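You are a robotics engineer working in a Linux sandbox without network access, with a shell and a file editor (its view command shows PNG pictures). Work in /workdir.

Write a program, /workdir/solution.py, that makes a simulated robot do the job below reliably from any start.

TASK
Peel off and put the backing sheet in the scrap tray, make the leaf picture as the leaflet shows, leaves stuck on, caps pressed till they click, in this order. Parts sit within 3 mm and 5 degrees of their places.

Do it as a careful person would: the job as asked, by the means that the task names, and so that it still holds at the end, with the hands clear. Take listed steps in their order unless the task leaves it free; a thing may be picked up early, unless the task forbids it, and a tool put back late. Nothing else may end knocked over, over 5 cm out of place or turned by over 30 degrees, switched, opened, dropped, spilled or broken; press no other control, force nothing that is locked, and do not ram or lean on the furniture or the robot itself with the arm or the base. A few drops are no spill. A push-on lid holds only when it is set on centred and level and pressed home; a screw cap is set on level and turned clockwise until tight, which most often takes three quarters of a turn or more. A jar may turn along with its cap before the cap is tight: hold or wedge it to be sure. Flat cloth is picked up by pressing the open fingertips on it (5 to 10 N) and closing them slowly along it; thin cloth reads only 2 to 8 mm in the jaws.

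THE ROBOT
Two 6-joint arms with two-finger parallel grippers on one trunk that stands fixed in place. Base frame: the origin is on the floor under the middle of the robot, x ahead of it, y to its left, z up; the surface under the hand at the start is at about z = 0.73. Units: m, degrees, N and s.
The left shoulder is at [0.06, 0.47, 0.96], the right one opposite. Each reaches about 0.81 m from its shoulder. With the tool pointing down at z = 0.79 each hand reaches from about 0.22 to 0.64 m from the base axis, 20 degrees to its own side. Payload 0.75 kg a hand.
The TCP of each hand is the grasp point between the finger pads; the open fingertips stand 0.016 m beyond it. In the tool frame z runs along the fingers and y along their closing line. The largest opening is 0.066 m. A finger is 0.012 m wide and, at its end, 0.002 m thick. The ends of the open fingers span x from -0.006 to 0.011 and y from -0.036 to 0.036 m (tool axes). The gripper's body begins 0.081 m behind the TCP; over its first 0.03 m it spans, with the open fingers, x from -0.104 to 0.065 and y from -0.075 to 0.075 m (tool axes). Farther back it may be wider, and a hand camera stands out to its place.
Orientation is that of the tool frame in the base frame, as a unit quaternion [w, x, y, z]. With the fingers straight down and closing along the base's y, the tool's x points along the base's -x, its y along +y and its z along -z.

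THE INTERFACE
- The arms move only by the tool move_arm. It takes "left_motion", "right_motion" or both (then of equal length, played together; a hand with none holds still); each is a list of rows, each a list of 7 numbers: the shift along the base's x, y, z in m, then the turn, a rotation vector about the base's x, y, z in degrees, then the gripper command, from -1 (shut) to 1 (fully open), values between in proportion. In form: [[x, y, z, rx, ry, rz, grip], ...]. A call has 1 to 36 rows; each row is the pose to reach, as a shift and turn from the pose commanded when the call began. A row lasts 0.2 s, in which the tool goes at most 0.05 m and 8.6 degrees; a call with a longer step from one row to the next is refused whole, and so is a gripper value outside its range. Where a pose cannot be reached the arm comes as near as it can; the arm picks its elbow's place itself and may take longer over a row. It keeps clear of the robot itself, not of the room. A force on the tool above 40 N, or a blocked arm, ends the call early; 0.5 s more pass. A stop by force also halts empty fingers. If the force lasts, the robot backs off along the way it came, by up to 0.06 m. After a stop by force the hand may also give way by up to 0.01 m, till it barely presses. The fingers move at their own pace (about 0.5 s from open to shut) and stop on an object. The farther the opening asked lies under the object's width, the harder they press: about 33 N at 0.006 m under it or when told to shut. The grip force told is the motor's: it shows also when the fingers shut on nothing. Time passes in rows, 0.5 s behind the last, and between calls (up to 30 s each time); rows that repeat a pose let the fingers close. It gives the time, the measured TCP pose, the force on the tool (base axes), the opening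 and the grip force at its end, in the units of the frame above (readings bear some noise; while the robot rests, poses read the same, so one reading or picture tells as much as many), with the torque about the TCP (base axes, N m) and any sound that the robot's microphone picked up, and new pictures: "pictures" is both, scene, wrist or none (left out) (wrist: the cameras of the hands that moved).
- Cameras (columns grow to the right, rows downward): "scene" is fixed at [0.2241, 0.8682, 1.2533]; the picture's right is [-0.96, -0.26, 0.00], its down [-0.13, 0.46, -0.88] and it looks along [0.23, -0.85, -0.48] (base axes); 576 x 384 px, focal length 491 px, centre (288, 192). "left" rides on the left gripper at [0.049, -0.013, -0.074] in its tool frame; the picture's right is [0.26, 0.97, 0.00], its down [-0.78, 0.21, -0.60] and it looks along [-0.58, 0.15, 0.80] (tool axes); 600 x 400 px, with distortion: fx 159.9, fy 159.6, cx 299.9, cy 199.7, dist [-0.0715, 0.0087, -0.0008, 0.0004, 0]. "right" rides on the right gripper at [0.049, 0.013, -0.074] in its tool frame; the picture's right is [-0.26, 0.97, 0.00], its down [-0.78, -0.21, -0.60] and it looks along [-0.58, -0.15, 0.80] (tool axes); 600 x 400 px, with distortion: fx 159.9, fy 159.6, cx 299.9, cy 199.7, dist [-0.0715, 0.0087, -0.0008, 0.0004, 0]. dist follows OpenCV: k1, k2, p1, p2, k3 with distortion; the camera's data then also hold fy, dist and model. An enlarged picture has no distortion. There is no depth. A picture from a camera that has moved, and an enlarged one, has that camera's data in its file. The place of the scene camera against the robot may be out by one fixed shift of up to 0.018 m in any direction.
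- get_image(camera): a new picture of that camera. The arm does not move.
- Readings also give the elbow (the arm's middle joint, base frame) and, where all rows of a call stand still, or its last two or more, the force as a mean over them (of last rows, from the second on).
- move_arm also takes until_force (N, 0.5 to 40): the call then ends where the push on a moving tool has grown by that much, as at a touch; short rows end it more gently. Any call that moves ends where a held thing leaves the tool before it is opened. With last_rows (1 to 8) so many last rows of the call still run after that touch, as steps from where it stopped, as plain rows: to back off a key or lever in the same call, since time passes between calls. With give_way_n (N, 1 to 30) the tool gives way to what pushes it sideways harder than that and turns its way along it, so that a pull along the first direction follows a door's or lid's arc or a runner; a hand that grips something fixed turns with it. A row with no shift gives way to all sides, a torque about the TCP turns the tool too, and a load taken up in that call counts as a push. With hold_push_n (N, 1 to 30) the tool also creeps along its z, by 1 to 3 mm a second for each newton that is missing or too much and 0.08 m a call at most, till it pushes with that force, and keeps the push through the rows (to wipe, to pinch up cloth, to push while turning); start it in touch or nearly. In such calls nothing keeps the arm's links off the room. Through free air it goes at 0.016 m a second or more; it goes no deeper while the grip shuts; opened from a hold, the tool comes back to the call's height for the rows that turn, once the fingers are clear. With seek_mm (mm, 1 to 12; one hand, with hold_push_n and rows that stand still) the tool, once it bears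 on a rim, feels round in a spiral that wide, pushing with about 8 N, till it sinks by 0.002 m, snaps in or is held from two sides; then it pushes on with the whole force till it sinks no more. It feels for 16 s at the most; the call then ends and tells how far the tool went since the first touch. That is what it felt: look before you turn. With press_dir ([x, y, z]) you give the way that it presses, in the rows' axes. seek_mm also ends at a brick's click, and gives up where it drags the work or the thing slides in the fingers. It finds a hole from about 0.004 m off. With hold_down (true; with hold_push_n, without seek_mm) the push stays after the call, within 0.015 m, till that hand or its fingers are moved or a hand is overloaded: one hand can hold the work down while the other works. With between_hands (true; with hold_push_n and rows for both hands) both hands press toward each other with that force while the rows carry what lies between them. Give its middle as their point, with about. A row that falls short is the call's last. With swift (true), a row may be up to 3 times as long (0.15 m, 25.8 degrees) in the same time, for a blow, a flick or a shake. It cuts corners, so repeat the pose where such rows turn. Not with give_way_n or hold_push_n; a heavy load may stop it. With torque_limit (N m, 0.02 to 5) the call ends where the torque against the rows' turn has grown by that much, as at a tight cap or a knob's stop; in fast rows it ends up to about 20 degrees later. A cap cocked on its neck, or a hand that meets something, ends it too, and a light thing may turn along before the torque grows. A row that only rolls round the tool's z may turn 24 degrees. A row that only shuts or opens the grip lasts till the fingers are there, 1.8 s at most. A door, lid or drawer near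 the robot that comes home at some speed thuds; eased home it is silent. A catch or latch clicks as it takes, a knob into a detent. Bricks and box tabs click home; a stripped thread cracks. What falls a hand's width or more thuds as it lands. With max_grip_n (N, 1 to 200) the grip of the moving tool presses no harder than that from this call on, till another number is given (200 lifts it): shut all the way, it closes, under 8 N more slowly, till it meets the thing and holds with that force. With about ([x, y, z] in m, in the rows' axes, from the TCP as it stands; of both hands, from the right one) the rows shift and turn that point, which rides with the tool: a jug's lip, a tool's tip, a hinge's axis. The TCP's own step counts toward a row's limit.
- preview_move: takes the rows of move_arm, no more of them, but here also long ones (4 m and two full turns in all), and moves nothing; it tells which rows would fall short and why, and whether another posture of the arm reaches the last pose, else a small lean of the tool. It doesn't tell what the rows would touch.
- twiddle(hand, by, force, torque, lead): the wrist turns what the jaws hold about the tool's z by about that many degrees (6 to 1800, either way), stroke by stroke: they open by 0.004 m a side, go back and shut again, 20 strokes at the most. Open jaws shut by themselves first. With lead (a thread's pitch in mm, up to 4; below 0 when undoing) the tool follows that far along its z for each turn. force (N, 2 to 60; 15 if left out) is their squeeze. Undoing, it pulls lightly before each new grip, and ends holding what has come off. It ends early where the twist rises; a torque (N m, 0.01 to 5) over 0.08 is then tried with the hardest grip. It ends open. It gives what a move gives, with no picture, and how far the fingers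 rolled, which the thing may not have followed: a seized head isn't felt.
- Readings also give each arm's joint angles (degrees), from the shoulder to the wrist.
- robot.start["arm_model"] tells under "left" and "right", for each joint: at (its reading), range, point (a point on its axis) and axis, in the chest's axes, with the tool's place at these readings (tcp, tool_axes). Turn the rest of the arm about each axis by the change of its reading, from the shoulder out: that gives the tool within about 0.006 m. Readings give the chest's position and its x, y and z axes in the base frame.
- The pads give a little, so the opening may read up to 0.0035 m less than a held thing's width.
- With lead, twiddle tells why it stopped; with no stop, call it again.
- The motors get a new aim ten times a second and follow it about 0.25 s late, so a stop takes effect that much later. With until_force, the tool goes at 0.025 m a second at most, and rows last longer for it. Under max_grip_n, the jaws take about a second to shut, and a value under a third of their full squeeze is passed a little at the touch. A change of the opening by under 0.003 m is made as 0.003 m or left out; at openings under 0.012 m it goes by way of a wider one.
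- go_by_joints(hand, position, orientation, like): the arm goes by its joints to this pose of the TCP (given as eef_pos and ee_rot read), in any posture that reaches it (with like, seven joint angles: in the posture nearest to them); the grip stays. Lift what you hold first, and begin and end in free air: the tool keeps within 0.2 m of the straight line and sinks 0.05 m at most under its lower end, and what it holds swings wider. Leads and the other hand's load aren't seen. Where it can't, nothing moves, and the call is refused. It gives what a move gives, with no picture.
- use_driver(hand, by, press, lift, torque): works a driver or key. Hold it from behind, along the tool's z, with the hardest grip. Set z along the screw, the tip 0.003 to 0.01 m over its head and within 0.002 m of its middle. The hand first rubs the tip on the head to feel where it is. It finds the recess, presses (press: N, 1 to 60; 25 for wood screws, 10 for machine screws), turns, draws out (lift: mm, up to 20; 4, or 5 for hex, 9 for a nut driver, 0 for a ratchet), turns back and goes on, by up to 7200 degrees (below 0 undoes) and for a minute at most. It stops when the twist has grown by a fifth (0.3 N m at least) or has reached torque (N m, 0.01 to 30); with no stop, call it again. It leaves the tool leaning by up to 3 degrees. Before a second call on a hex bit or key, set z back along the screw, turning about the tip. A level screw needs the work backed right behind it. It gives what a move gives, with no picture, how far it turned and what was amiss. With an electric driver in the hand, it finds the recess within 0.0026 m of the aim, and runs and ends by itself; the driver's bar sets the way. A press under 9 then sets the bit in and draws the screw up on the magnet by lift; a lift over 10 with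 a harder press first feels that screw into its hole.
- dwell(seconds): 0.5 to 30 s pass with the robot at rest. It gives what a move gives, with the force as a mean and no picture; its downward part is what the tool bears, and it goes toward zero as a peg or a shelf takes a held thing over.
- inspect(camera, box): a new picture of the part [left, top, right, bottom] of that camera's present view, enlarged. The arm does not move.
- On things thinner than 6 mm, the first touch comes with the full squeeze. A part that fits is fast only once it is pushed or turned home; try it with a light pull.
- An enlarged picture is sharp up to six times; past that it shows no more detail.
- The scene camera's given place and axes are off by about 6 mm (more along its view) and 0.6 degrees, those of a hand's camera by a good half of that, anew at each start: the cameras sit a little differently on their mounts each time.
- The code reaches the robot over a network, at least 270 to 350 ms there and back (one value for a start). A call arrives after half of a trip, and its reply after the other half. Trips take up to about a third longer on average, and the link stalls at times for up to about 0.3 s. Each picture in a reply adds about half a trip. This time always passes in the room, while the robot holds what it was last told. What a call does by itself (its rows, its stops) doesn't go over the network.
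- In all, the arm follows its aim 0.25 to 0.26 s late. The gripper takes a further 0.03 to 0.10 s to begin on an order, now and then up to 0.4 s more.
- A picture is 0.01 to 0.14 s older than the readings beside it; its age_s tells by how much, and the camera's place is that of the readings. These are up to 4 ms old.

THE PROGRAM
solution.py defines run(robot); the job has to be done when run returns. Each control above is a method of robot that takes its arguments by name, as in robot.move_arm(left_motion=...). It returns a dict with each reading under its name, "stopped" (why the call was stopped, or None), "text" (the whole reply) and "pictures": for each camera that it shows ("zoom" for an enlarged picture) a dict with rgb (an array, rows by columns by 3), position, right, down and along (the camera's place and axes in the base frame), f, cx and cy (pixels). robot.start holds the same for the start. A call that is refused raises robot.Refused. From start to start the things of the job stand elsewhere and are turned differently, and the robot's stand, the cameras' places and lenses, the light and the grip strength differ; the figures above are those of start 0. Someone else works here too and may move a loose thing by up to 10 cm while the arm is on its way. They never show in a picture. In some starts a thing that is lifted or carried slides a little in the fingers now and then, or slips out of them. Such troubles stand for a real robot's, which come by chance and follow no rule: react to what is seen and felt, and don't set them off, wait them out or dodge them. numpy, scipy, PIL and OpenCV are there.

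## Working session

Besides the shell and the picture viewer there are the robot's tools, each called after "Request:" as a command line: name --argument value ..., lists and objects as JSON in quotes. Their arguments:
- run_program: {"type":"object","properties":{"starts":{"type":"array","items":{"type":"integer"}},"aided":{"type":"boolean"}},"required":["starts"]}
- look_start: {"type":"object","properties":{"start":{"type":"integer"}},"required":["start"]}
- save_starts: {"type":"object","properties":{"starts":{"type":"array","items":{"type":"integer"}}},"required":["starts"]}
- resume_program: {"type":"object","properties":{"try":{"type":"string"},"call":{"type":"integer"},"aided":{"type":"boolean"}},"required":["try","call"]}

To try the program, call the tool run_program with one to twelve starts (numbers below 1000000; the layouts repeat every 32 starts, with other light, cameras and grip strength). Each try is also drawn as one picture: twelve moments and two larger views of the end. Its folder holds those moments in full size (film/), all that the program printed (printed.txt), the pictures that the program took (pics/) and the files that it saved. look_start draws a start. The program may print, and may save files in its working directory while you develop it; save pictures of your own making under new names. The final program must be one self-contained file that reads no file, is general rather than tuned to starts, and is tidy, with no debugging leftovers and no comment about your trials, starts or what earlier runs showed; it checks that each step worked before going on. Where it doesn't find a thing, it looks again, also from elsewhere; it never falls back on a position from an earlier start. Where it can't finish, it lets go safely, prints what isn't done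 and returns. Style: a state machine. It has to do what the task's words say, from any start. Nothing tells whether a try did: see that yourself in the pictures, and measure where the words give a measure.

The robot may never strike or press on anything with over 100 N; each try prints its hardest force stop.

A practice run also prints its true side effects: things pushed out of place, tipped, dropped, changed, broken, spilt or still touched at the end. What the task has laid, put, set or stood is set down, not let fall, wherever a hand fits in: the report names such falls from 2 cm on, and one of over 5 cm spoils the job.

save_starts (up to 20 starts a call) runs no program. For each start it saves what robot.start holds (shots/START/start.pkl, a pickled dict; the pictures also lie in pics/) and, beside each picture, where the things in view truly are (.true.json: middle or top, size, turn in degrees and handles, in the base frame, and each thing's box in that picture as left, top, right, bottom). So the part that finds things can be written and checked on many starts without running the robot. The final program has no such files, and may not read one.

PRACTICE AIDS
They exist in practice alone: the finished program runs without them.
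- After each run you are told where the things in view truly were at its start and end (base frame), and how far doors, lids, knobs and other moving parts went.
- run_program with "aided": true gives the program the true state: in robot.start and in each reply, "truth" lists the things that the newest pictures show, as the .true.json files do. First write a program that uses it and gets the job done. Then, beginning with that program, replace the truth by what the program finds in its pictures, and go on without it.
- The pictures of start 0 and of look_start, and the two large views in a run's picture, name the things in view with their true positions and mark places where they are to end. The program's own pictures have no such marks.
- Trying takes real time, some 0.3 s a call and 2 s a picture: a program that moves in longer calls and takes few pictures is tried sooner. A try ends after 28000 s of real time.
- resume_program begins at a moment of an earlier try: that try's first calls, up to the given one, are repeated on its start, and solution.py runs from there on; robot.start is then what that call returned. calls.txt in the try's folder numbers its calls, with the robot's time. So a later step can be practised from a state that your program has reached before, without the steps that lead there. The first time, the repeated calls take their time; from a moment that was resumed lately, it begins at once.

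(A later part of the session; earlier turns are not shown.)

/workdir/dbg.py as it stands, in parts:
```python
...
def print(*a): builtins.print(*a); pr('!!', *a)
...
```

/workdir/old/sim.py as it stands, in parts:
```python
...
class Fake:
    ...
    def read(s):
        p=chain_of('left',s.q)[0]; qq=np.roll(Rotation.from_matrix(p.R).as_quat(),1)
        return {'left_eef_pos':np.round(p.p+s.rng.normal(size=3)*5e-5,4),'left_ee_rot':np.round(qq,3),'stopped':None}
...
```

Request:
run_program --starts '[213,229,215,226,232,234,230,217,212,227,216,235]' --aided false

```text
start 213: the program ran to its end; ended at 1399 s after 1013 calls; force stops 0; side effects: none; picture: runs/060_start213/film.png
truly, at the start (base frame, m): backing sheet middle [0.56, 0.022, 0.761], turned -90.0 degrees; scrap tray top [0.56, -0.223, 0.743], turned -90.0 degrees; inked leaf middle [0.39, 0.067, 0.75], turned -102.0 degrees; inked leaf middle [0.39, 0.157, 0.75], turned -75.0 degrees; inked leaf middle [0.39, -0.113, 0.75], turned -82.0 degrees; inked leaf middle [0.39, -0.023, 0.75], turned -110.0 degrees; window frame middle [0.56, 0.272, 0.743], turned -88.0 degrees; corner cap middle [0.406, 0.348, 0.745], turned 160.0 degrees; corner cap middle [0.332, 0.202, 0.745], turned -78.0 degrees; corner cap middle [0.343, -0.211, 0.745], turned 159.0 degrees; corner cap middle [0.436, -0.246, 0.745], turned -94.0 degrees; picture work board middle [0.5, 0.022, 0.738], turned -90.0 degrees; foil panel middle [0.56, 0.022, 0.751], turned -90.0 degrees; scrap tray middle [0.56, -0.223, 0.749], turned -90.0 degrees; leaf pane middle [0.496, 0.508, 0.739], turned 0.0 degrees; leaf pane middle [0.602, 0.496, 0.739], turned 144.0 degrees
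truly, at the end (base frame, m): backing sheet middle [0.56, -0.228, 0.758], turned -90.0 degrees; scrap tray top [0.56, -0.223, 0.743], turned -90.0 degrees; inked leaf middle [0.599, 0.063, 0.749], turned -65.0 degrees; inked leaf middle [0.6, -0.017, 0.749], turned -115.0 degrees; inked leaf middle [0.518, 0.063, 0.749], turned -50.0 degrees; inked leaf middle [0.517, -0.018, 0.749], turned -126.0 degrees; window frame middle [0.559, 0.023, 0.75], turned -90.0 degrees; corner cap middle [0.476, 0.105, 0.76], turned 140.0 degrees; corner cap middle [0.642, 0.106, 0.76], turned -158.0 degrees; corner cap middle [0.643, -0.06, 0.76], turned -128.0 degrees; corner cap middle [0.477, -0.061, 0.76], turned -73.0 degrees; leaf pane middle [0.496, 0.508, 0.739], turned 0.0 degrees; leaf pane middle [0.602, 0.496, 0.739], turned 144.0 degrees; leaf pane middle [0.595, 0.574, 0.739], turned 38.0 degrees; scrap tray middle [0.56, -0.223, 0.749], turned -90.0 degrees
Setback: the green leaf lies off its place
The leaf picture is finished.

start 229: the program ran to its end; ended at 1200 s after 911 calls; force stops 0; side effects: none; picture: runs/060_start229/film.png
truly, at the start (base frame, m): backing sheet middle [0.51, 0.022, 0.761], turned -90.0 degrees; scrap tray top [0.51, -0.223, 0.743], turned -90.0 degrees; inked leaf middle [0.34, 0.067, 0.75], turned -102.0 degrees; inked leaf middle [0.34, 0.157, 0.75], turned -75.0 degrees; inked leaf middle [0.34, -0.113, 0.75], turned -82.0 degrees; inked leaf middle [0.34, -0.023, 0.75], turned -110.0 degrees; window frame middle [0.51, 0.272, 0.743], turned -88.0 degrees; corner cap middle [0.315, 0.363, 0.745], turned -166.0 degrees; corner cap middle [0.279, 0.134, 0.745], turned 58.0 degrees; corner cap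 middle [0.289, -0.213, 0.745], turned 159.0 degrees; corner cap middle [0.286, -0.334, 0.745], turned 2.0 degrees; picture work board middle [0.45, 0.022, 0.738], turned -90.0 degrees; scrap tray middle [0.51, -0.223, 0.749], turned -90.0 degrees; foil panel middle [0.51, 0.022, 0.751], turned -90.0 degrees
truly, at the end (base frame, m): backing sheet middle [0.507, -0.224, 0.758], turned -90.0 degrees; scrap tray top [0.51, -0.223, 0.743], turned -90.0 degrees; inked leaf middle [0.551, 0.064, 0.749], turned -65.0 degrees; inked leaf middle [0.55, -0.017, 0.749], turned -116.0 degrees; inked leaf middle [0.468, 0.063, 0.749], turned -50.0 degrees; inked leaf middle [0.468, -0.018, 0.749], turned -125.0 degrees; window frame middle [0.511, 0.022, 0.75], turned -90.0 degrees; corner cap middle [0.593, 0.106, 0.76], turned 112.0 degrees; corner cap middle [0.427, 0.105, 0.76], turned 57.0 degrees; corner cap middle [0.427, -0.061, 0.76], turned 167.0 degrees; corner cap middle [0.593, -0.06, 0.76], turned -51.0 degrees; scrap tray middle [0.51, -0.223, 0.749], turned -90.0 degrees
Setback: the left hand doesn't get where it should
The leaf picture is finished.

start 215: the program ran to its end; ended at 1114 s after 862 calls; force stops 0; side effects: none; picture: runs/060_start215/film.png
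truly, at the start (base frame, m): backing sheet middle [0.51, 0.022, 0.761], turned -90.0 degrees; scrap tray top [0.491, -0.224, 0.743], turned -180.0 degrees; inked leaf middle [0.34, 0.067, 0.75], turned -102.0 degrees; inked leaf middle [0.34, 0.157, 0.75], turned -75.0 degrees; inked leaf middle [0.34, -0.113, 0.75], turned -82.0 degrees; inked leaf middle [0.34, -0.023, 0.75], turned -110.0 degrees; window frame middle [0.51, 0.272, 0.743], turned -88.0 degrees; corner cap middle [0.26, -0.018, 0.737], turned 85.0 degrees; corner cap middle [0.306, 0.393, 0.736], turned -175.0 degrees; corner cap middle [0.334, -0.348, 0.736], turned 83.0 degrees; corner cap middle [0.363, -0.286, 0.745], turned -91.0 degrees; picture work board middle [0.45, 0.022, 0.738], turned -90.0 degrees; foil panel middle [0.51, 0.022, 0.751], turned -90.0 degrees; scrap tray middle [0.491, -0.224, 0.749], turned -180.0 degrees; leaf pane middle [0.446, 0.508, 0.739], turned 0.0 degrees; leaf pane middle [0.552, 0.496, 0.739], turned 144.0 degrees
truly, at the end (base frame, m): backing sheet middle [0.489, -0.226, 0.758], turned -90.0 degrees; scrap tray top [0.491, -0.224, 0.743], turned -180.0 degrees; inked leaf middle [0.55, 0.064, 0.749], turned -64.0 degrees; inked leaf middle [0.551, -0.018, 0.749], turned -115.0 degrees; inked leaf middle [0.468, 0.064, 0.749], turned -50.0 degrees; inked leaf middle [0.468, -0.017, 0.749], turned -124.0 degrees; window frame middle [0.51, 0.023, 0.75], turned -90.0 degrees; corner cap middle [0.426, 0.105, 0.76], turned 28.0 degrees; corner cap middle [0.592, 0.107, 0.76], turned -120.0 degrees; corner cap middle [0.593, -0.059, 0.76], turned 156.0 degrees; corner cap middle [0.427, -0.061, 0.76], turned -66.0 degrees; leaf pane middle [0.446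, 0.508, 0.739], turned 0.0 degrees; leaf pane middle [0.444, 0.592, 0.739], turned -94.0 degrees; leaf pane middle [0.552, 0.496, 0.739], turned 144.0 degrees; leaf pane middle [0.545, 0.574, 0.739], turned 38.0 degrees; scrap tray middle [0.491, -0.224, 0.749], turned -180.0 degrees
Setback: the red leaf lies off its place
The leaf picture is finished.

start 226: the program ran to its end; ended at 1265 s after 912 calls; force stops 0; side effects: none; picture: runs/060_start226/film.png
truly, at the start (base frame, m): backing sheet middle [0.56, 0.072, 0.761], turned -90.0 degrees; scrap tray top [0.56, -0.173, 0.743], turned -90.0 degrees; inked leaf middle [0.39, 0.117, 0.75], turned -102.0 degrees; inked leaf middle [0.39, 0.207, 0.75], turned -75.0 degrees; inked leaf middle [0.39, -0.063, 0.75], turned -82.0 degrees; inked leaf middle [0.39, 0.027, 0.75], turned -110.0 degrees; window frame middle [0.56, 0.322, 0.743], turned -88.0 degrees; corner cap middle [0.363, 0.292, 0.745], turned -104.0 degrees; corner cap middle [0.373, 0.41, 0.745], turned 92.0 degrees; corner cap middle [0.377, -0.257, 0.745], turned 76.0 degrees; corner cap middle [0.473, -0.299, 0.736], turned -132.0 degrees; picture work board middle [0.5, 0.072, 0.738], turned -90.0 degrees; foil panel middle [0.56, 0.072, 0.751], turned -90.0 degrees; scrap tray middle [0.56, -0.173, 0.749], turned -90.0 degrees; leaf pane middle [0.496, 0.558, 0.739], turned 0.0 degrees; leaf pane middle [0.602, 0.546, 0.739], turned 144.0 degrees
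truly, at the end (base frame, m): backing sheet middle [0.559, -0.177, 0.758], turned -90.0 degrees; scrap tray top [0.56, -0.173, 0.743], turned -90.0 degrees; inked leaf middle [0.601, 0.113, 0.749], turned -65.0 degrees; inked leaf middle [0.601, 0.03, 0.749], turned -115.0 degrees; inked leaf middle [0.519, 0.112, 0.749], turned -50.0 degrees; inked leaf middle [0.519, 0.03, 0.749], turned -125.0 degrees; window frame middle [0.562, 0.072, 0.75], turned -90.0 degrees; corner cap middle [0.644, 0.154, 0.76], turned -175.0 degrees; corner cap middle [0.478, 0.154, 0.76], turned 63.0 degrees; corner cap middle [0.478, -0.012, 0.76], turned 147.0 degrees; corner cap middle [0.644, -0.012, 0.76], turned -51.0 degrees; leaf pane middle [0.496, 0.558, 0.739], turned 0.0 degrees; leaf pane middle [0.494, 0.642, 0.739], turned -94.0 degrees; leaf pane middle [0.602, 0.546, 0.739], turned 144.0 degrees; leaf pane middle [0.595, 0.624, 0.739], turned 38.0 degrees
Setback: the purple leaf lies off its place
Setback: the purple leaf lies off its place
Setback: the cap isn't where it was
Setback: the cap isn't where it was
Setback: the cap isn't where it was
The leaf picture is finished.

start 232: the program ran to its end; ended at 1162 s after 867 calls; force stops 0; side effects: none; picture: runs/060_start232/film.png
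truly, at the start (base frame, m): backing sheet middle [0.56, -0.028, 0.761], turned -90.0 degrees; scrap tray top [0.56, -0.273, 0.743], turned -90.0 degrees; inked leaf middle [0.39, 0.017, 0.75], turned -102.0 degrees; inked leaf middle [0.39, 0.107, 0.75], turned -75.0 degrees; inked leaf middle [0.39, -0.163, 0.75], turned -82.0 degrees; inked leaf middle [0.39, -0.073, 0.75], turned -110.0 degrees; window frame middle [0.56, 0.222, 0.743], turned -88.0 degrees; corner cap middle [0.381, 0.303, 0.745], turned -126.0 degrees; corner cap middle [0.437, 0.324, 0.745], turned -47.0 degrees; corner cap middle [0.406, -0.378, 0.745], turned 117.0 degrees; corner cap middle [0.33, 0.006, 0.745], turned -22.0 degrees; picture work board middle [0.5, -0.028, 0.738], turned -90.0 degrees; foil panel middle [0.56, -0.028, 0.751], turned -90.0 degrees; scrap tray middle [0.56, -0.273, 0.749], turned -90.0 degrees
truly, at the end (base frame, m): backing sheet middle [0.56, -0.276, 0.758], turned -90.0 degrees; scrap tray top [0.56, -0.273, 0.743], turned -90.0 degrees; inked leaf middle [0.602, 0.011, 0.749], turned -65.0 degrees; inked leaf middle [0.6, -0.07, 0.749], turned -115.0 degrees; inked leaf middle [0.519, 0.012, 0.749], turned -50.0 degrees; inked leaf middle [0.519, -0.07, 0.749], turned -125.0 degrees; window frame middle [0.56, -0.029, 0.75], turned -90.0 degrees; corner cap middle [0.477, 0.054, 0.76], turned -129.0 degrees; corner cap middle [0.643, 0.054, 0.76], turned -142.0 degrees; corner cap middle [0.477, -0.112, 0.76], turned 114.0 degrees; corner cap middle [0.643, -0.112, 0.76], turned 34.0 degrees; leaf pane middle [0.496, 0.458, 0.739], turned 0.0 degrees; leaf pane middle [0.494, 0.542, 0.739], turned -94.0 degrees; scrap tray middle [0.56, -0.273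, 0.749], turned -90.0 degrees; leaf pane middle [0.602, 0.446, 0.739], turned 144.0 degrees; leaf pane middle [0.595, 0.524, 0.739], turned 38.0 degrees
Setback: the red leaf lies off its place
Setback: the red leaf lies off its place
The leaf picture is finished.

start 234: the program ran to its end; ended at 1223 s after 890 calls; force stops 0; side effects: none; picture: runs/060_start234/film.png
truly, at the start (base frame, m): backing sheet middle [0.61, 0.072, 0.761], turned -90.0 degrees; scrap tray top [0.61, -0.173, 0.743], turned -90.0 degrees; inked leaf middle [0.44, 0.117, 0.75], turned -102.0 degrees; inked leaf middle [0.44, 0.207, 0.75], turned -75.0 degrees; inked leaf middle [0.44, -0.063, 0.75], turned -82.0 degrees; inked leaf middle [0.44, 0.027, 0.75], turned -110.0 degrees; window frame middle [0.62, 0.332, 0.743], turned -177.0 degrees; corner cap middle [0.452, 0.389, 0.745], turned 22.0 degrees; corner cap middle [0.36, 0.102, 0.736], turned -4.0 degrees; corner cap middle [0.391, -0.247, 0.745], turned -68.0 degrees; corner cap middle [0.45, -0.157, 0.745], turned -111.0 degrees; picture work board middle [0.55, 0.072, 0.738], turned -90.0 degrees; foil panel middle [0.61, 0.072, 0.751], turned -90.0 degrees
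truly, at the end (base frame, m): backing sheet middle [0.607, -0.177, 0.758], turned -90.0 degrees; scrap tray top [0.61, -0.173, 0.743], turned -90.0 degrees; inked leaf middle [0.651, 0.112, 0.749], turned -66.0 degrees; inked leaf middle [0.649, 0.031, 0.749], turned -115.0 degrees; inked leaf middle [0.568, 0.112, 0.749], turned -51.0 degrees; inked leaf middle [0.567, 0.032, 0.749], turned -126.0 degrees; window frame middle [0.609, 0.072, 0.75], turned 180.0 degrees; corner cap middle [0.693, 0.154, 0.76], turned -81.0 degrees; corner cap middle [0.527, 0.155, 0.76], turned -23.0 degrees; corner cap middle [0.525, -0.011, 0.76], turned 29.0 degrees; corner cap middle [0.691, -0.012, 0.76], turned -95.0 degrees; leaf pane middle [0.546, 0.559, 0.739], turned 0.0 degrees; leaf pane middle [0.543, 0.642, 0.739], turned -94.0 degrees
Setback: the panel doesn't show where it was
Setback: the left hand doesn't get where it should
The leaf picture is finished.

start 230: the program ran to its end; ended at 1260 s after 941 calls; force stops 0; side effects: none; picture: runs/060_start230/film.png
truly, at the start (base frame, m): backing sheet middle [0.51, 0.022, 0.761], turned -90.0 degrees; scrap tray top [0.51, -0.223, 0.743], turned -90.0 degrees; inked leaf middle [0.34, 0.067, 0.75], turned -102.0 degrees; inked leaf middle [0.34, 0.157, 0.75], turned -75.0 degrees; inked leaf middle [0.34, -0.113, 0.75], turned -82.0 degrees; inked leaf middle [0.34, -0.023, 0.75], turned -110.0 degrees; window frame middle [0.51, 0.272, 0.743], turned -88.0 degrees; corner cap middle [0.334, 0.213, 0.745], turned -77.0 degrees; corner cap middle [0.261, 0.114, 0.737], turned 83.0 degrees; corner cap middle [0.262, -0.044, 0.736], turned 180.0 degrees; corner cap middle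 [0.287, -0.221, 0.745], turned 76.0 degrees; picture work board middle [0.45, 0.022, 0.738], turned -90.0 degrees; foil panel middle [0.51, 0.022, 0.751], turned -90.0 degrees; scrap tray middle [0.51, -0.223, 0.749], turned -90.0 degrees
truly, at the end (base frame, m): backing sheet middle [0.509, -0.227, 0.758], turned -90.0 degrees; scrap tray top [0.51, -0.223, 0.743], turned -90.0 degrees; inked leaf middle [0.552, 0.063, 0.749], turned -65.0 degrees; inked leaf middle [0.552, -0.017, 0.749], turned -114.0 degrees; inked leaf middle [0.468, 0.063, 0.749], turned -50.0 degrees; inked leaf middle [0.469, -0.018, 0.749], turned -125.0 degrees; window frame middle [0.51, 0.022, 0.75], turned -90.0 degrees; corner cap middle [0.427, 0.105, 0.76], turned -73.0 degrees; corner cap middle [0.593, 0.106, 0.76], turned -109.0 degrees; corner cap middle [0.594, -0.06, 0.76], turned 85.0 degrees; corner cap middle [0.428, -0.061, 0.76], turned 28.0 degrees; leaf pane middle [0.446, 0.508, 0.739], turned 0.0 degrees; leaf pane middle [0.444, 0.592, 0.739], turned -94.0 degrees; leaf pane middle [0.552, 0.496, 0.739], turned 144.0 degrees; leaf pane middle [0.545, 0.574, 0.739], turned 38.0 degrees; scrap tray middle [0.51, -0.223, 0.749], turned -90.0 degrees
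Setback: the purple leaf lies off its place
Setback: the frame isn't where it was
The leaf picture is finished.

start 217: the program ran to its end; ended at 1001 s after 732 calls; force stops 0; side effects: none; picture: runs/060_start217/film.png
truly, at the start (base frame, m): backing sheet middle [0.56, -0.078, 0.761], turned -90.0 degrees; scrap tray top [0.56, -0.323, 0.743], turned -90.0 degrees; inked leaf middle [0.39, -0.033, 0.75], turned -102.0 degrees; inked leaf middle [0.39, 0.057, 0.75], turned -75.0 degrees; inked leaf middle [0.39, -0.213, 0.75], turned -82.0 degrees; inked leaf middle [0.39, -0.123, 0.75], turned -110.0 degrees; window frame middle [0.56, 0.172, 0.743], turned -88.0 degrees; corner cap middle [0.36, 0.154, 0.745], turned -3.0 degrees; corner cap middle [0.414, 0.183, 0.745], turned 13.0 degrees; corner cap middle [0.354, -0.422, 0.745], turned 17.0 degrees; corner cap middle [0.428, -0.408, 0.745], turned -2.0 degrees; scrap tray middle [0.56, -0.323, 0.749], turned -90.0 degrees; picture work board middle [0.5, -0.078, 0.738], turned -90.0 degrees; foil panel middle [0.56, -0.078, 0.751], turned -90.0 degrees; leaf pane middle [0.496, 0.408, 0.739], turned 0.0 degrees
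truly, at the end (base frame, m): backing sheet middle [0.559, -0.325, 0.758], turned -91.0 degrees; scrap tray top [0.56, -0.323, 0.743], turned -90.0 degrees; inked leaf middle [0.599, -0.037, 0.749], turned -64.0 degrees; inked leaf middle [0.6, -0.118, 0.749], turned -114.0 degrees; inked leaf middle [0.518, -0.036, 0.749], turned -50.0 degrees; inked leaf middle [0.519, -0.117, 0.749], turned -125.0 degrees; window frame middle [0.559, -0.078, 0.75], turned -90.0 degrees; corner cap middle [0.476, 0.006, 0.76], turned -3.0 degrees; corner cap middle [0.642, 0.006, 0.76], turned -77.0 degrees; corner cap middle [0.477, -0.16, 0.76], turned 47.0 degrees; corner cap middle [0.643, -0.16, 0.76], turned 106.0 degrees; leaf pane middle [0.496, 0.408, 0.739], turned 0.0 degrees; leaf pane middle [0.494, 0.492, 0.739], turned -94.0 degrees; scrap tray middle [0.56, -0.323, 0.749], turned -90.0 degrees; leaf pane middle [0.595, 0.474, 0.739], turned 38.0 degrees
The leaf picture is finished.

start 212: the program ran to its end; ended at 1034 s after 754 calls; force stops 0; side effects: none; picture: runs/060_start212/film.png
truly, at the start (base frame, m): backing sheet middle [0.46, -0.028, 0.761], turned -90.0 degrees; scrap tray top [0.46, -0.273, 0.743], turned -90.0 degrees; inked leaf middle [0.29, 0.017, 0.75], turned -102.0 degrees; inked leaf middle [0.29, 0.107, 0.75], turned -75.0 degrees; inked leaf middle [0.29, -0.163, 0.75], turned -82.0 degrees; inked leaf middle [0.29, -0.073, 0.75], turned -110.0 degrees; window frame middle [0.46, 0.222, 0.743], turned -88.0 degrees; corner cap middle [0.309, 0.299, 0.745], turned 138.0 degrees; corner cap middle [0.208, -0.07, 0.736], turned 0.0 degrees; corner cap middle [0.252, -0.226, 0.745], turned 11.0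 degrees; corner cap middle [0.294, -0.37, 0.745], turned 5.0 degrees; scrap tray middle [0.46, -0.273, 0.749], turned -90.0 degrees; picture work board middle [0.4, -0.028, 0.738], turned -90.0 degrees; foil panel middle [0.46, -0.028, 0.751], turned -90.0 degrees; leaf picture leaflet middle [0.716, -0.098, 0.863], turned -93.0 degrees
truly, at the end (base frame, m): backing sheet middle [0.459, -0.273, 0.758], turned -90.0 degrees; scrap tray top [0.46, -0.273, 0.743], turned -90.0 degrees; inked leaf middle [0.501, 0.011, 0.749], turned -65.0 degrees; inked leaf middle [0.5, -0.071, 0.749], turned -115.0 degrees; inked leaf middle [0.419, 0.013, 0.749], turned -50.0 degrees; inked leaf middle [0.419, -0.068, 0.749], turned -125.0 degrees; window frame middle [0.461, -0.028, 0.75], turned -90.0 degrees; corner cap middle [0.377, 0.055, 0.76], turned 110.0 degrees; corner cap middle [0.543, 0.054, 0.76], turned 64.0 degrees; corner cap middle [0.542, -0.112, 0.76], turned -37.0 degrees; corner cap middle [0.376, -0.111, 0.76], turned 23.0 degrees; leaf pane middle [0.396, 0.458, 0.739], turned 0.0 degrees; leaf pane middle [0.393, 0.542, 0.739], turned -94.0 degrees; scrap tray middle [0.46, -0.273, 0.749], turned -90.0 degrees; leaf pane middle [0.501, 0.447, 0.739], turned 144.0 degrees; leaf pane middle [0.495, 0.524, 0.739], turned 38.0 degrees
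The leaf picture is finished.

start 227: the program ran to its end; ended at 1207 s after 882 calls; force stops 0; side effects: none; picture: runs/060_start227/film.png
truly, at the start (base frame, m): backing sheet middle [0.56, 0.122, 0.761], turned -90.0 degrees; scrap tray top [0.56, -0.123, 0.743], turned -90.0 degrees; inked leaf middle [0.39, 0.167, 0.75], turned -102.0 degrees; inked leaf middle [0.39, 0.257, 0.75], turned -75.0 degrees; inked leaf middle [0.39, -0.013, 0.75], turned -82.0 degrees; inked leaf middle [0.39, 0.077, 0.75], turned -110.0 degrees; window frame middle [0.56, 0.372, 0.743], turned -88.0 degrees; corner cap middle [0.369, 0.362, 0.745], turned -157.0 degrees; corner cap middle [0.316, 0.242, 0.736], turned 105.0 degrees; corner cap middle [0.36, -0.163, 0.745], turned 176.0 degrees; corner cap middle [0.391, -0.088, 0.745], turned 12.0 degrees; picture work board middle [0.5, 0.122, 0.738], turned -90.0 degrees; foil panel middle [0.56, 0.122, 0.751], turned -90.0 degrees; scrap tray middle [0.56, -0.123, 0.749], turned -90.0 degrees
truly, at the end (base frame, m): backing sheet middle [0.558, -0.125, 0.758], turned -90.0 degrees; scrap tray top [0.56, -0.123, 0.743], turned -90.0 degrees; inked leaf middle [0.602, 0.164, 0.749], turned -64.0 degrees; inked leaf middle [0.602, 0.082, 0.749], turned -115.0 degrees; inked leaf middle [0.52, 0.163, 0.749], turned -50.0 degrees; inked leaf middle [0.52, 0.082, 0.749], turned -124.0 degrees; window frame middle [0.561, 0.123, 0.75], turned -90.0 degrees; corner cap middle [0.478, 0.205, 0.76], turned -170.0 degrees; corner cap middle [0.644, 0.206, 0.76], turned 84.0 degrees; corner cap middle [0.479, 0.039, 0.76], turned -90.0 degrees; corner cap middle [0.645, 0.04, 0.76], turned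 -1.0 degrees; leaf pane middle [0.496, 0.608, 0.739], turned 0.0 degrees; leaf pane middle [0.494, 0.692, 0.739], turned -94.0 degrees; leaf pane middle [0.602, 0.596, 0.739], turned 144.0 degrees
Setback: the red leaf lies off its place
Setback: the orange leaf lies off its place
The leaf picture is finished.

start 216: the program ran to its end; ended at 1094 s after 759 calls; force stops 0; side effects: none; picture: runs/060_start216/film.png
truly, at the start (base frame, m): backing sheet middle [0.51, -0.078, 0.761], turned -90.0 degrees; scrap tray top [0.51, -0.323, 0.743], turned -90.0 degrees; inked leaf middle [0.34, -0.033, 0.75], turned -102.0 degrees; inked leaf middle [0.34, 0.057, 0.75], turned -75.0 degrees; inked leaf middle [0.34, -0.213, 0.75], turned -82.0 degrees; inked leaf middle [0.34, -0.123, 0.75], turned -110.0 degrees; window frame middle [0.51, 0.172, 0.743], turned -88.0 degrees; corner cap middle [0.262, 0.019, 0.736], turned 79.0 degrees; corner cap middle [0.33, 0.163, 0.745], turned -56.0 degrees; corner cap middle [0.381, -0.278, 0.745], turned -22.0 degrees; corner cap middle [0.296, -0.403, 0.745], turned 19.0 degrees; picture work board middle [0.45, -0.078, 0.738], turned -90.0 degrees; foil panel middle [0.51, -0.078, 0.751], turned -90.0 degrees; scrap tray middle [0.51, -0.323, 0.749], turned -90.0 degrees; leaf pane middle [0.446, 0.408, 0.739], turned 0.0 degrees
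truly, at the end (base frame, m): backing sheet middle [0.508, -0.324, 0.758], turned -91.0 degrees; scrap tray top [0.51, -0.323, 0.743], turned -90.0 degrees; inked leaf middle [0.549, -0.036, 0.749], turned -65.0 degrees; inked leaf middle [0.55, -0.118, 0.749], turned -115.0 degrees; inked leaf middle [0.468, -0.036, 0.749], turned -50.0 degrees; inked leaf middle [0.468, -0.118, 0.749], turned -124.0 degrees; window frame middle [0.51, -0.078, 0.75], turned -90.0 degrees; corner cap middle [0.427, 0.006, 0.76], turned 110.0 degrees; corner cap middle [0.593, 0.005, 0.76], turned -156.0 degrees; corner cap middle [0.426, -0.16, 0.76], turned -12.0 degrees; corner cap middle [0.592, -0.161, 0.76], turned -35.0 degrees; scrap tray middle [0.51, -0.323, 0.749], turned -90.0 degrees; leaf pane middle [0.671, 0.412, 0.74], turned 86.0 degrees
Setback: the red leaf lies off its place
Setback: the red leaf lies otherwise than it seemed
Setback: the red leaf lies otherwise than it seemed
Setback: the cap isn't where it was
The leaf picture is finished.

start 235: the program ran to its end; ended at 1047 s after 759 calls; force stops 0; side effects: none; picture: runs/060_start235/film.png
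truly, at the start (base frame, m): backing sheet middle [0.46, 0.122, 0.761], turned -90.0 degrees; scrap tray top [0.46, -0.123, 0.743], turned -90.0 degrees; inked leaf middle [0.29, 0.167, 0.75], turned -102.0 degrees; inked leaf middle [0.29, 0.257, 0.75], turned -75.0 degrees; inked leaf middle [0.29, -0.013, 0.75], turned -82.0 degrees; inked leaf middle [0.29, 0.077, 0.75], turned -110.0 degrees; window frame middle [0.46, 0.372, 0.743], turned -88.0 degrees; corner cap middle [0.299, 0.362, 0.745], turned -139.0 degrees; corner cap middle [0.284, 0.322, 0.745], turned 150.0 degrees; corner cap middle [0.226, 0.123, 0.745], turned -169.0 degrees; corner cap middle [0.267, -0.125, 0.745], turned 145.0 degrees; leaf pane middle [0.396, 0.608, 0.739], turned 0.0 degrees; picture work board middle [0.4, 0.122, 0.738], turned -90.0 degrees; scrap tray middle [0.46, -0.123, 0.749], turned -90.0 degrees; leaf pane middle [0.501, 0.597, 0.739], turned 144.0 degrees; foil panel middle [0.46, 0.122, 0.751], turned -90.0 degrees
truly, at the end (base frame, m): backing sheet middle [0.457, -0.124, 0.758], turned -90.0 degrees; scrap tray top [0.46, -0.123, 0.743], turned -90.0 degrees; inked leaf middle [0.5, 0.164, 0.749], turned -65.0 degrees; inked leaf middle [0.501, 0.081, 0.749], turned -115.0 degrees; inked leaf middle [0.418, 0.164, 0.749], turned -50.0 degrees; inked leaf middle [0.419, 0.082, 0.749], turned -125.0 degrees; window frame middle [0.461, 0.122, 0.75], turned -90.0 degrees; corner cap middle [0.377, 0.206, 0.76], turned -157.0 degrees; corner cap middle [0.544, 0.04, 0.76], turned 151.0 degrees; corner cap middle [0.543, 0.206, 0.76], turned -107.0 degrees; corner cap middle [0.378, 0.04, 0.76], turned 157.0 degrees; leaf pane middle [0.396, 0.608,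 0.739], turned 0.0 degrees; leaf pane middle [0.501, 0.597, 0.739], turned 144.0 degrees; leaf pane middle [0.494, 0.674, 0.739], turned 38.0 degrees; picture work board middle [0.4, 0.122, 0.738], turned -90.0 degrees; foil panel middle [0.46, 0.123, 0.751], turned -90.0 degrees
Setback: the left hand doesn't get where it should
The leaf picture is finished.
```

```bash
cd /workdir && cat > /tmp/cmp.py <<'P'
import numpy as np,re,sys
RUN=sys.argv[1]; D=open('/tmp/truth_%s.txt'%RUN).read().strip()
PL=np.array([41+41j,41-41j,-41+41j,-41-41j]); names='red green orange purple'.split(); rows=[]
f=lambda z:'(%4.1f,%4.1f)'%(z.real,z.imag)
for l in D.split('\n'):
    a,b,c=[np.array(x.split(),float) for x in l.split('|')]
    P=a[1]+1j*a[2]; L=b[::2]+1j*b[1::2]; C=c[::2]+1j*c[1::2]
    N=83*(np.sign((C-P).real)+1j*np.sign((C-P).imag))
    k=np.linalg.lstsq(np.c_[N,np.ones(len(N))],C,rcond=None)[0]; r=k[0]/abs(k[0]); t=np.mean(C-r*N)
    e=(L-t)/r-PL
    try: txt=open('runs/%s_start%d/out.txt'%(RUN,a[0])).read()
    except OSError: print(int(a[0]),' '.join(map(f,e)),'max %.1f abs %.1f'%(abs(e).max(),abs(L-P-PL).max())); continue
    for n,x,ab in zip(names,e,L-P-PL):
        v=[complex(*map(float,m.split()[:2])) for m in re.findall(r'placed %s leaf \S+ \[(.*)\]'%n,txt)]
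        print(int(a[0]),n.ljust(6),'true',f(x),'%.1f'%abs(x),'abs %.1f'%abs(ab),'|',' '.join(map(f,v)))
        rows.append([x]+v[-5:])
if rows:
    R=np.array(rows); d=R[:,1:]-R[:,:1]
    print('true rms %.2f'%np.sqrt((abs(R[:,0])**2).mean()),'mean',R[:,0].mean().round(2)); print('est-true mean',d.mean(0).round(2),'rms',np.sqrt((abs(d)**2).mean(0)).round(2),'max',abs(d).max(0).round(2))
P
cat > /tmp/truth_060.txt <<'P'
213 560 22|599 63 600 -17 518 63 517 -18|476 105 642 106 643 -60 477 -61
229 510 22|551 64 550 -17 468 63 468 -18|593 106 427 105 427 -61 593 -60
215 510 22|550 64 551 -18 468 64 468 -17|426 105 592 107 593 -59 427 -61
226 560 72|601 113 601 30 519 112 519 30|644 154 478 154 478 -12 644 -12
232 560 -28|602 11 600 -70 519 12 519 -70|477 54 643 54 477 -112 643 -112
234 610 72|651 112 649 31 568 112 567 32|693 154 527 155 525 -11 691 -12
230 510 22|552 63 552 -17 468 63 469 -18|427 105 593 106 594 -60 428 -61
217 560 -78|599 -37 600 -118 518 -36 519 -117|476 6 642 6 477 -160 643 -160
212 460 -28|501 11 500 -71 419 13 419 -68|377 55 543 54 542 -112 376 -111
227 560 122|602 164 602 82 520 163 520 82|478 205 644 206 479 39 645 40
216 510 -78|549 -36 550 -118 468 -36 468 -118|427 6 593 5 426 -160 592 -161
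235 460 122|500 164 501 81 418 164 419 82|377 206 544 40 543 206 378 40
P
python /tmp/cmp.py 060; grep -h VIEW runs/060*/out.txt | sort | uniq -c | sort -rn | head -12
```

```text
213 red    true (-1.3,-0.7) 1.5 abs 2.0 | (-0.8,-0.4) (-1.0, 0.2) (-0.7,-0.4) (-1.0, 0.2) (-0.7, 0.1)
213 green  true (-0.7, 1.3) 1.5 abs 2.2 | (-0.6, 0.6) (-0.8, 1.4) ( 0.0, 0.6) (-0.3, 1.3) ( 0.0, 0.6) (-0.2, 1.3) (-0.3, 1.3)
213 orange true (-0.3,-0.3) 0.4 abs 1.0 | ( 0.1,-0.3) ( 0.1,-0.0) ( 0.4,-0.4) ( 0.1,-0.0) ( 0.4,-0.1)
213 purple true (-1.7, 0.8) 1.9 abs 2.2 | (-0.7,-0.2) (-1.3, 0.2) (-0.8,-0.2) (-1.4, 0.2) (-1.2, 0.3)
229 red    true ( 0.1, 0.4) 0.4 abs 1.0 | ( 0.2, 0.3) (-0.1, 1.0) (-0.1, 0.5) (-0.1, 0.9) ( 0.1, 0.6)
229 green  true (-1.1, 1.4) 1.8 abs 2.2 | (-1.1, 0.8) (-1.1, 0.8) (-1.0, 1.0) (-1.3, 1.5) (-1.2, 1.6)
229 orange true (-0.9,-0.4) 1.0 abs 1.0 | (-0.6,-0.8) (-0.9,-0.9) (-0.4,-0.9) (-0.8,-0.8) (-0.5,-0.8)
229 purple true (-1.1, 0.6) 1.3 abs 1.4 | (-1.0,-0.1) (-1.3, 0.1) (-1.0,-0.0) (-1.3,-0.0) (-1.1, 0.2)
215 red    true (-0.1,-0.4) 0.4 abs 1.4 | ( 1.5,-0.9) ( 1.5,-0.7) ( 0.4,-0.3) ( 0.1, 0.2) ( 0.3,-0.3) ( 0.2, 0.2) ( 0.2, 0.1)
215 green  true ( 0.1,-0.4) 0.4 abs 1.0 | ( 1.1, 0.2) ( 0.5, 0.2) ( 1.0, 0.3) ( 0.5, 0.3) ( 0.7, 0.3)
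215 orange true (-0.1, 0.4) 0.4 abs 1.4 | (-0.1, 0.0) (-1.0,-0.2) ( 0.0,-0.0) (-1.0,-0.3) (-0.7, 0.2)
215 purple true (-0.9, 1.4) 1.6 abs 2.2 | (-0.5, 0.7) (-0.8, 0.7) (-0.7, 0.8) (-0.7, 0.7) (-0.6, 0.6)
226 red    true (-1.0, 1.0) 1.4 abs 0.0 | (-0.4, 0.6) (-0.6, 1.1) (-0.6, 0.6) (-0.4, 1.0) (-0.3, 1.0)
226 green  true (-1.0, 0.0) 1.0 abs 1.0 | (-0.4,-0.3) (-0.9,-0.0) (-0.5,-0.3) (-0.9,-0.1) (-0.8,-0.0)
226 orange true (-1.0,-0.0) 1.0 abs 1.0 | (-0.5,-0.5) (-1.2,-0.3) (-0.5,-0.5) (-1.3,-0.3) (-0.9,-0.2)
226 purple true (-1.0,-0.0) 1.0 abs 1.0 | (-1.0, 1.2) (-1.4, 1.1) (-1.4, 0.7) (-1.7, 0.9) (-0.7, 0.0) (-1.0, 0.2) (-0.7, 0.0) (-1.0, 0.2) (-0.7, 0.2)
232 red    true ( 1.0,-1.0) 1.4 abs 2.2 | (-1.0,-0.5) (-1.6,-0.6) (-0.7,-0.7) (-1.6,-0.9) ( 1.1,-0.1) ( 0.7,-0.2) ( 1.3,-0.1) ( 0.7,-0.3) ( 0.7,-0.3)
232 green  true (-1.0,-0.0) 1.0 abs 1.4 | (-0.1, 0.2) (-0.6, 0.3) (-0.2, 0.4) (-0.5, 0.3) (-0.6, 0.3)
232 orange true ( 0.0, 0.0) 0.0 abs 1.0 | (-0.3,-0.2) (-1.1,-0.5) (-0.3,-0.2) (-1.1,-0.5) (-0.8,-0.3)
232 purple true (-0.0, 0.0) 0.0 abs 1.0 | (-0.2,-0.2) (-0.5,-0.0) (-0.2,-0.1) (-0.5,-0.1) (-0.3,-0.3)
234 red    true ( 0.6,-0.1) 0.6 abs 1.0 | ( 0.4,-1.0) ( 0.6,-0.5) ( 0.7,-0.9) ( 0.7,-0.5) ( 0.8,-0.4)
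234 green  true (-0.6, 0.9) 1.1 abs 2.0 | (-0.0, 0.1) (-0.4, 0.1) (-0.1, 0.1) (-0.4, 0.1) (-0.3, 0.2)
234 orange true (-0.4,-0.9) 0.9 abs 1.4 | (-0.0,-1.3) (-0.7,-1.1) (-0.1,-1.4) (-0.7,-1.1) (-0.4,-1.1)
234 purple true (-0.6, 1.1) 1.3 abs 2.2 | (-0.3, 0.4) (-0.9, 0.8) (-0.3, 0.5) (-0.9, 0.8) (-0.7, 0.8)
230 red    true ( 0.7,-0.8) 1.1 abs 1.0 | ( 0.6,-0.4) ( 0.6,-0.2) ( 0.7,-0.5) ( 0.7,-0.1) ( 0.8,-0.1)
230 green  true ( 0.3, 1.3) 1.3 abs 2.2 | (-0.5, 0.8) (-0.3, 1.4) (-0.2, 1.1) (-0.3, 1.4) (-0.2, 1.4)
230 orange true (-1.3,-0.2) 1.3 abs 1.0 | (-0.5,-0.1) (-1.4,-0.2) (-0.6,-0.1) (-1.4,-0.2) (-1.2, 0.0)
230 purple true (-0.7, 0.8) 1.1 abs 1.0 | (-0.9, 0.8) (-1.3, 0.9) (-0.8, 0.1) (-1.2, 0.3) (-1.2, 0.6) (-1.2, 0.3) (-1.1, 0.2)
217 red    true (-1.4,-1.1) 1.8 abs 2.0 | (-0.8,-0.1) (-1.4,-0.2) (-0.9,-0.2) (-1.5,-0.2) (-1.3,-0.2)
217 green  true (-0.6,-0.1) 0.6 abs 1.4 | (-0.2, 0.2) (-0.2,-0.3) ( 0.2, 0.3) ( 0.1,-0.1) ( 0.2, 0.0)
217 orange true (-0.4, 0.1) 0.4 abs 1.4 | ( 0.4,-0.4) (-0.1,-0.3) ( 0.4,-0.3) (-0.1,-0.3) ( 0.2,-0.3)
217 purple true ( 0.4, 1.1) 1.2 abs 2.0 | ( 0.9, 0.9) ( 0.6, 0.9) ( 0.7, 0.9) ( 0.7, 0.9) ( 0.8, 0.9)
212 red    true ( 0.3,-1.3) 1.3 abs 2.0 | ( 0.2,-0.8) ( 0.4,-1.3) ( 0.2,-1.0) ( 0.4,-1.3) ( 0.4,-1.2)
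212 green  true (-0.2,-1.3) 1.3 abs 2.2 | ( 0.2,-1.2) ( 0.1,-1.2) ( 0.1,-1.2) ( 0.1,-1.2) ( 0.1,-1.1)
212 orange true ( 0.3, 0.3) 0.4 abs 0.0 | (-0.1, 0.9) (-0.5,-0.1) (-0.1, 0.8) (-0.5,-0.1) (-0.3, 0.1)
212 purple true ( 0.7, 1.3) 1.5 abs 1.0 | (-0.0, 0.9) (-0.3, 0.8) ( 0.1, 0.9) (-0.3, 0.8) (-0.1, 0.9)
227 red    true (-0.3, 0.3) 0.4 abs 1.4 | (-1.5, 1.1) (-1.7, 1.2) (-0.1,-0.6) (-0.4, 0.0) (-0.1,-0.5) (-0.4, 0.0) (-0.1,-0.0)
227 green  true (-0.7, 0.3) 0.8 abs 1.4 | ( 0.1, 0.3) (-0.2, 0.3) (-0.0, 0.4) (-0.2, 0.4) (-0.1, 0.4)
227 orange true (-0.3,-0.3) 0.4 abs 1.0 | (-1.1,-1.1) (-1.5,-1.0) (-0.5, 0.2) (-0.7,-0.3) (-0.3,-0.0) (-0.4,-0.7) (-0.4,-0.2)
227 purple true (-0.7, 0.8) 1.1 abs 1.4 | (-0.7,-0.0) (-0.6, 0.1) (-0.7, 0.0) (-0.6, 0.2) (-0.5, 0.2)
216 red    true (-1.8, 0.7) 1.9 abs 2.2 | ( 0.4,-1.3) (-1.1,-2.0) (-0.5,-0.1) (-0.9, 0.4) (-0.4, 0.1) (-0.9, 0.4) (-0.7, 0.3)
216 green  true (-0.3, 0.7) 0.8 abs 1.4 | (-0.2, 0.5) (-0.1, 0.2) (-0.1, 0.4) (-0.1, 0.1) (-0.1, 0.3)
216 orange true (-0.7, 0.2) 0.8 abs 1.4 | ( 0.3,-0.2) (-0.2, 0.0) ( 0.2,-0.2) (-0.2, 0.0) (-0.1,-0.1)
216 purple true (-0.3, 0.3) 0.4 abs 1.4 | (-0.1,-0.0) (-0.2,-0.1) (-0.1,-0.1) (-0.2,-0.1) (-0.1,-0.2)
235 red    true (-1.4,-0.1) 1.4 abs 1.4 | (-0.3, 0.2) (-0.6, 0.7) (-0.6, 0.4) (-0.7, 0.6) (-0.6, 0.6)
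235 green  true (-0.6,-1.1) 1.3 abs 0.0 | ( 0.2,-1.0) (-0.1,-1.0) ( 0.3,-1.0) ( 0.1,-1.0) ( 0.1,-1.0)
235 orange true (-1.4, 0.1) 1.4 abs 1.4 | (-1.1, 0.0) (-0.6,-0.8) (-0.9,-0.0) (-1.3,-0.2) (-1.2,-0.1)
235 purple true (-0.6, 0.1) 0.6 abs 1.0 | (-0.2, 0.4) (-0.5, 0.4) (-0.1, 0.4) (-0.4, 0.3) (-0.3, 0.4)
true rms 1.10 mean (-0.5+0.15j)
est-true mean [0.33-0.17j 0.03-0.08j 0.34-0.14j 0.04-0.07j 0.19-0.03j] rms [0.76 0.65 0.72 0.64 0.61] max [1.51 1.21 1.49 1.21 1.14]
     15     VIEW left tilt 12 head 0
     11     VIEW left tilt 18 head 0
      8     VIEW right tilt 18 head 10
      7     VIEW right tilt 18 head 0
      6     VIEW right tilt 12 head 0
      6     VIEW left tilt 18 head -20
      6     VIEW left tilt 12 head -0
      5     VIEW right tilt 12 head -0
      5     VIEW left tilt 19 head 0
      5     VIEW left tilt 18 head -0
      4     VIEW left tilt 18 head -31
      3     VIEW right tilt 18 head 9
```

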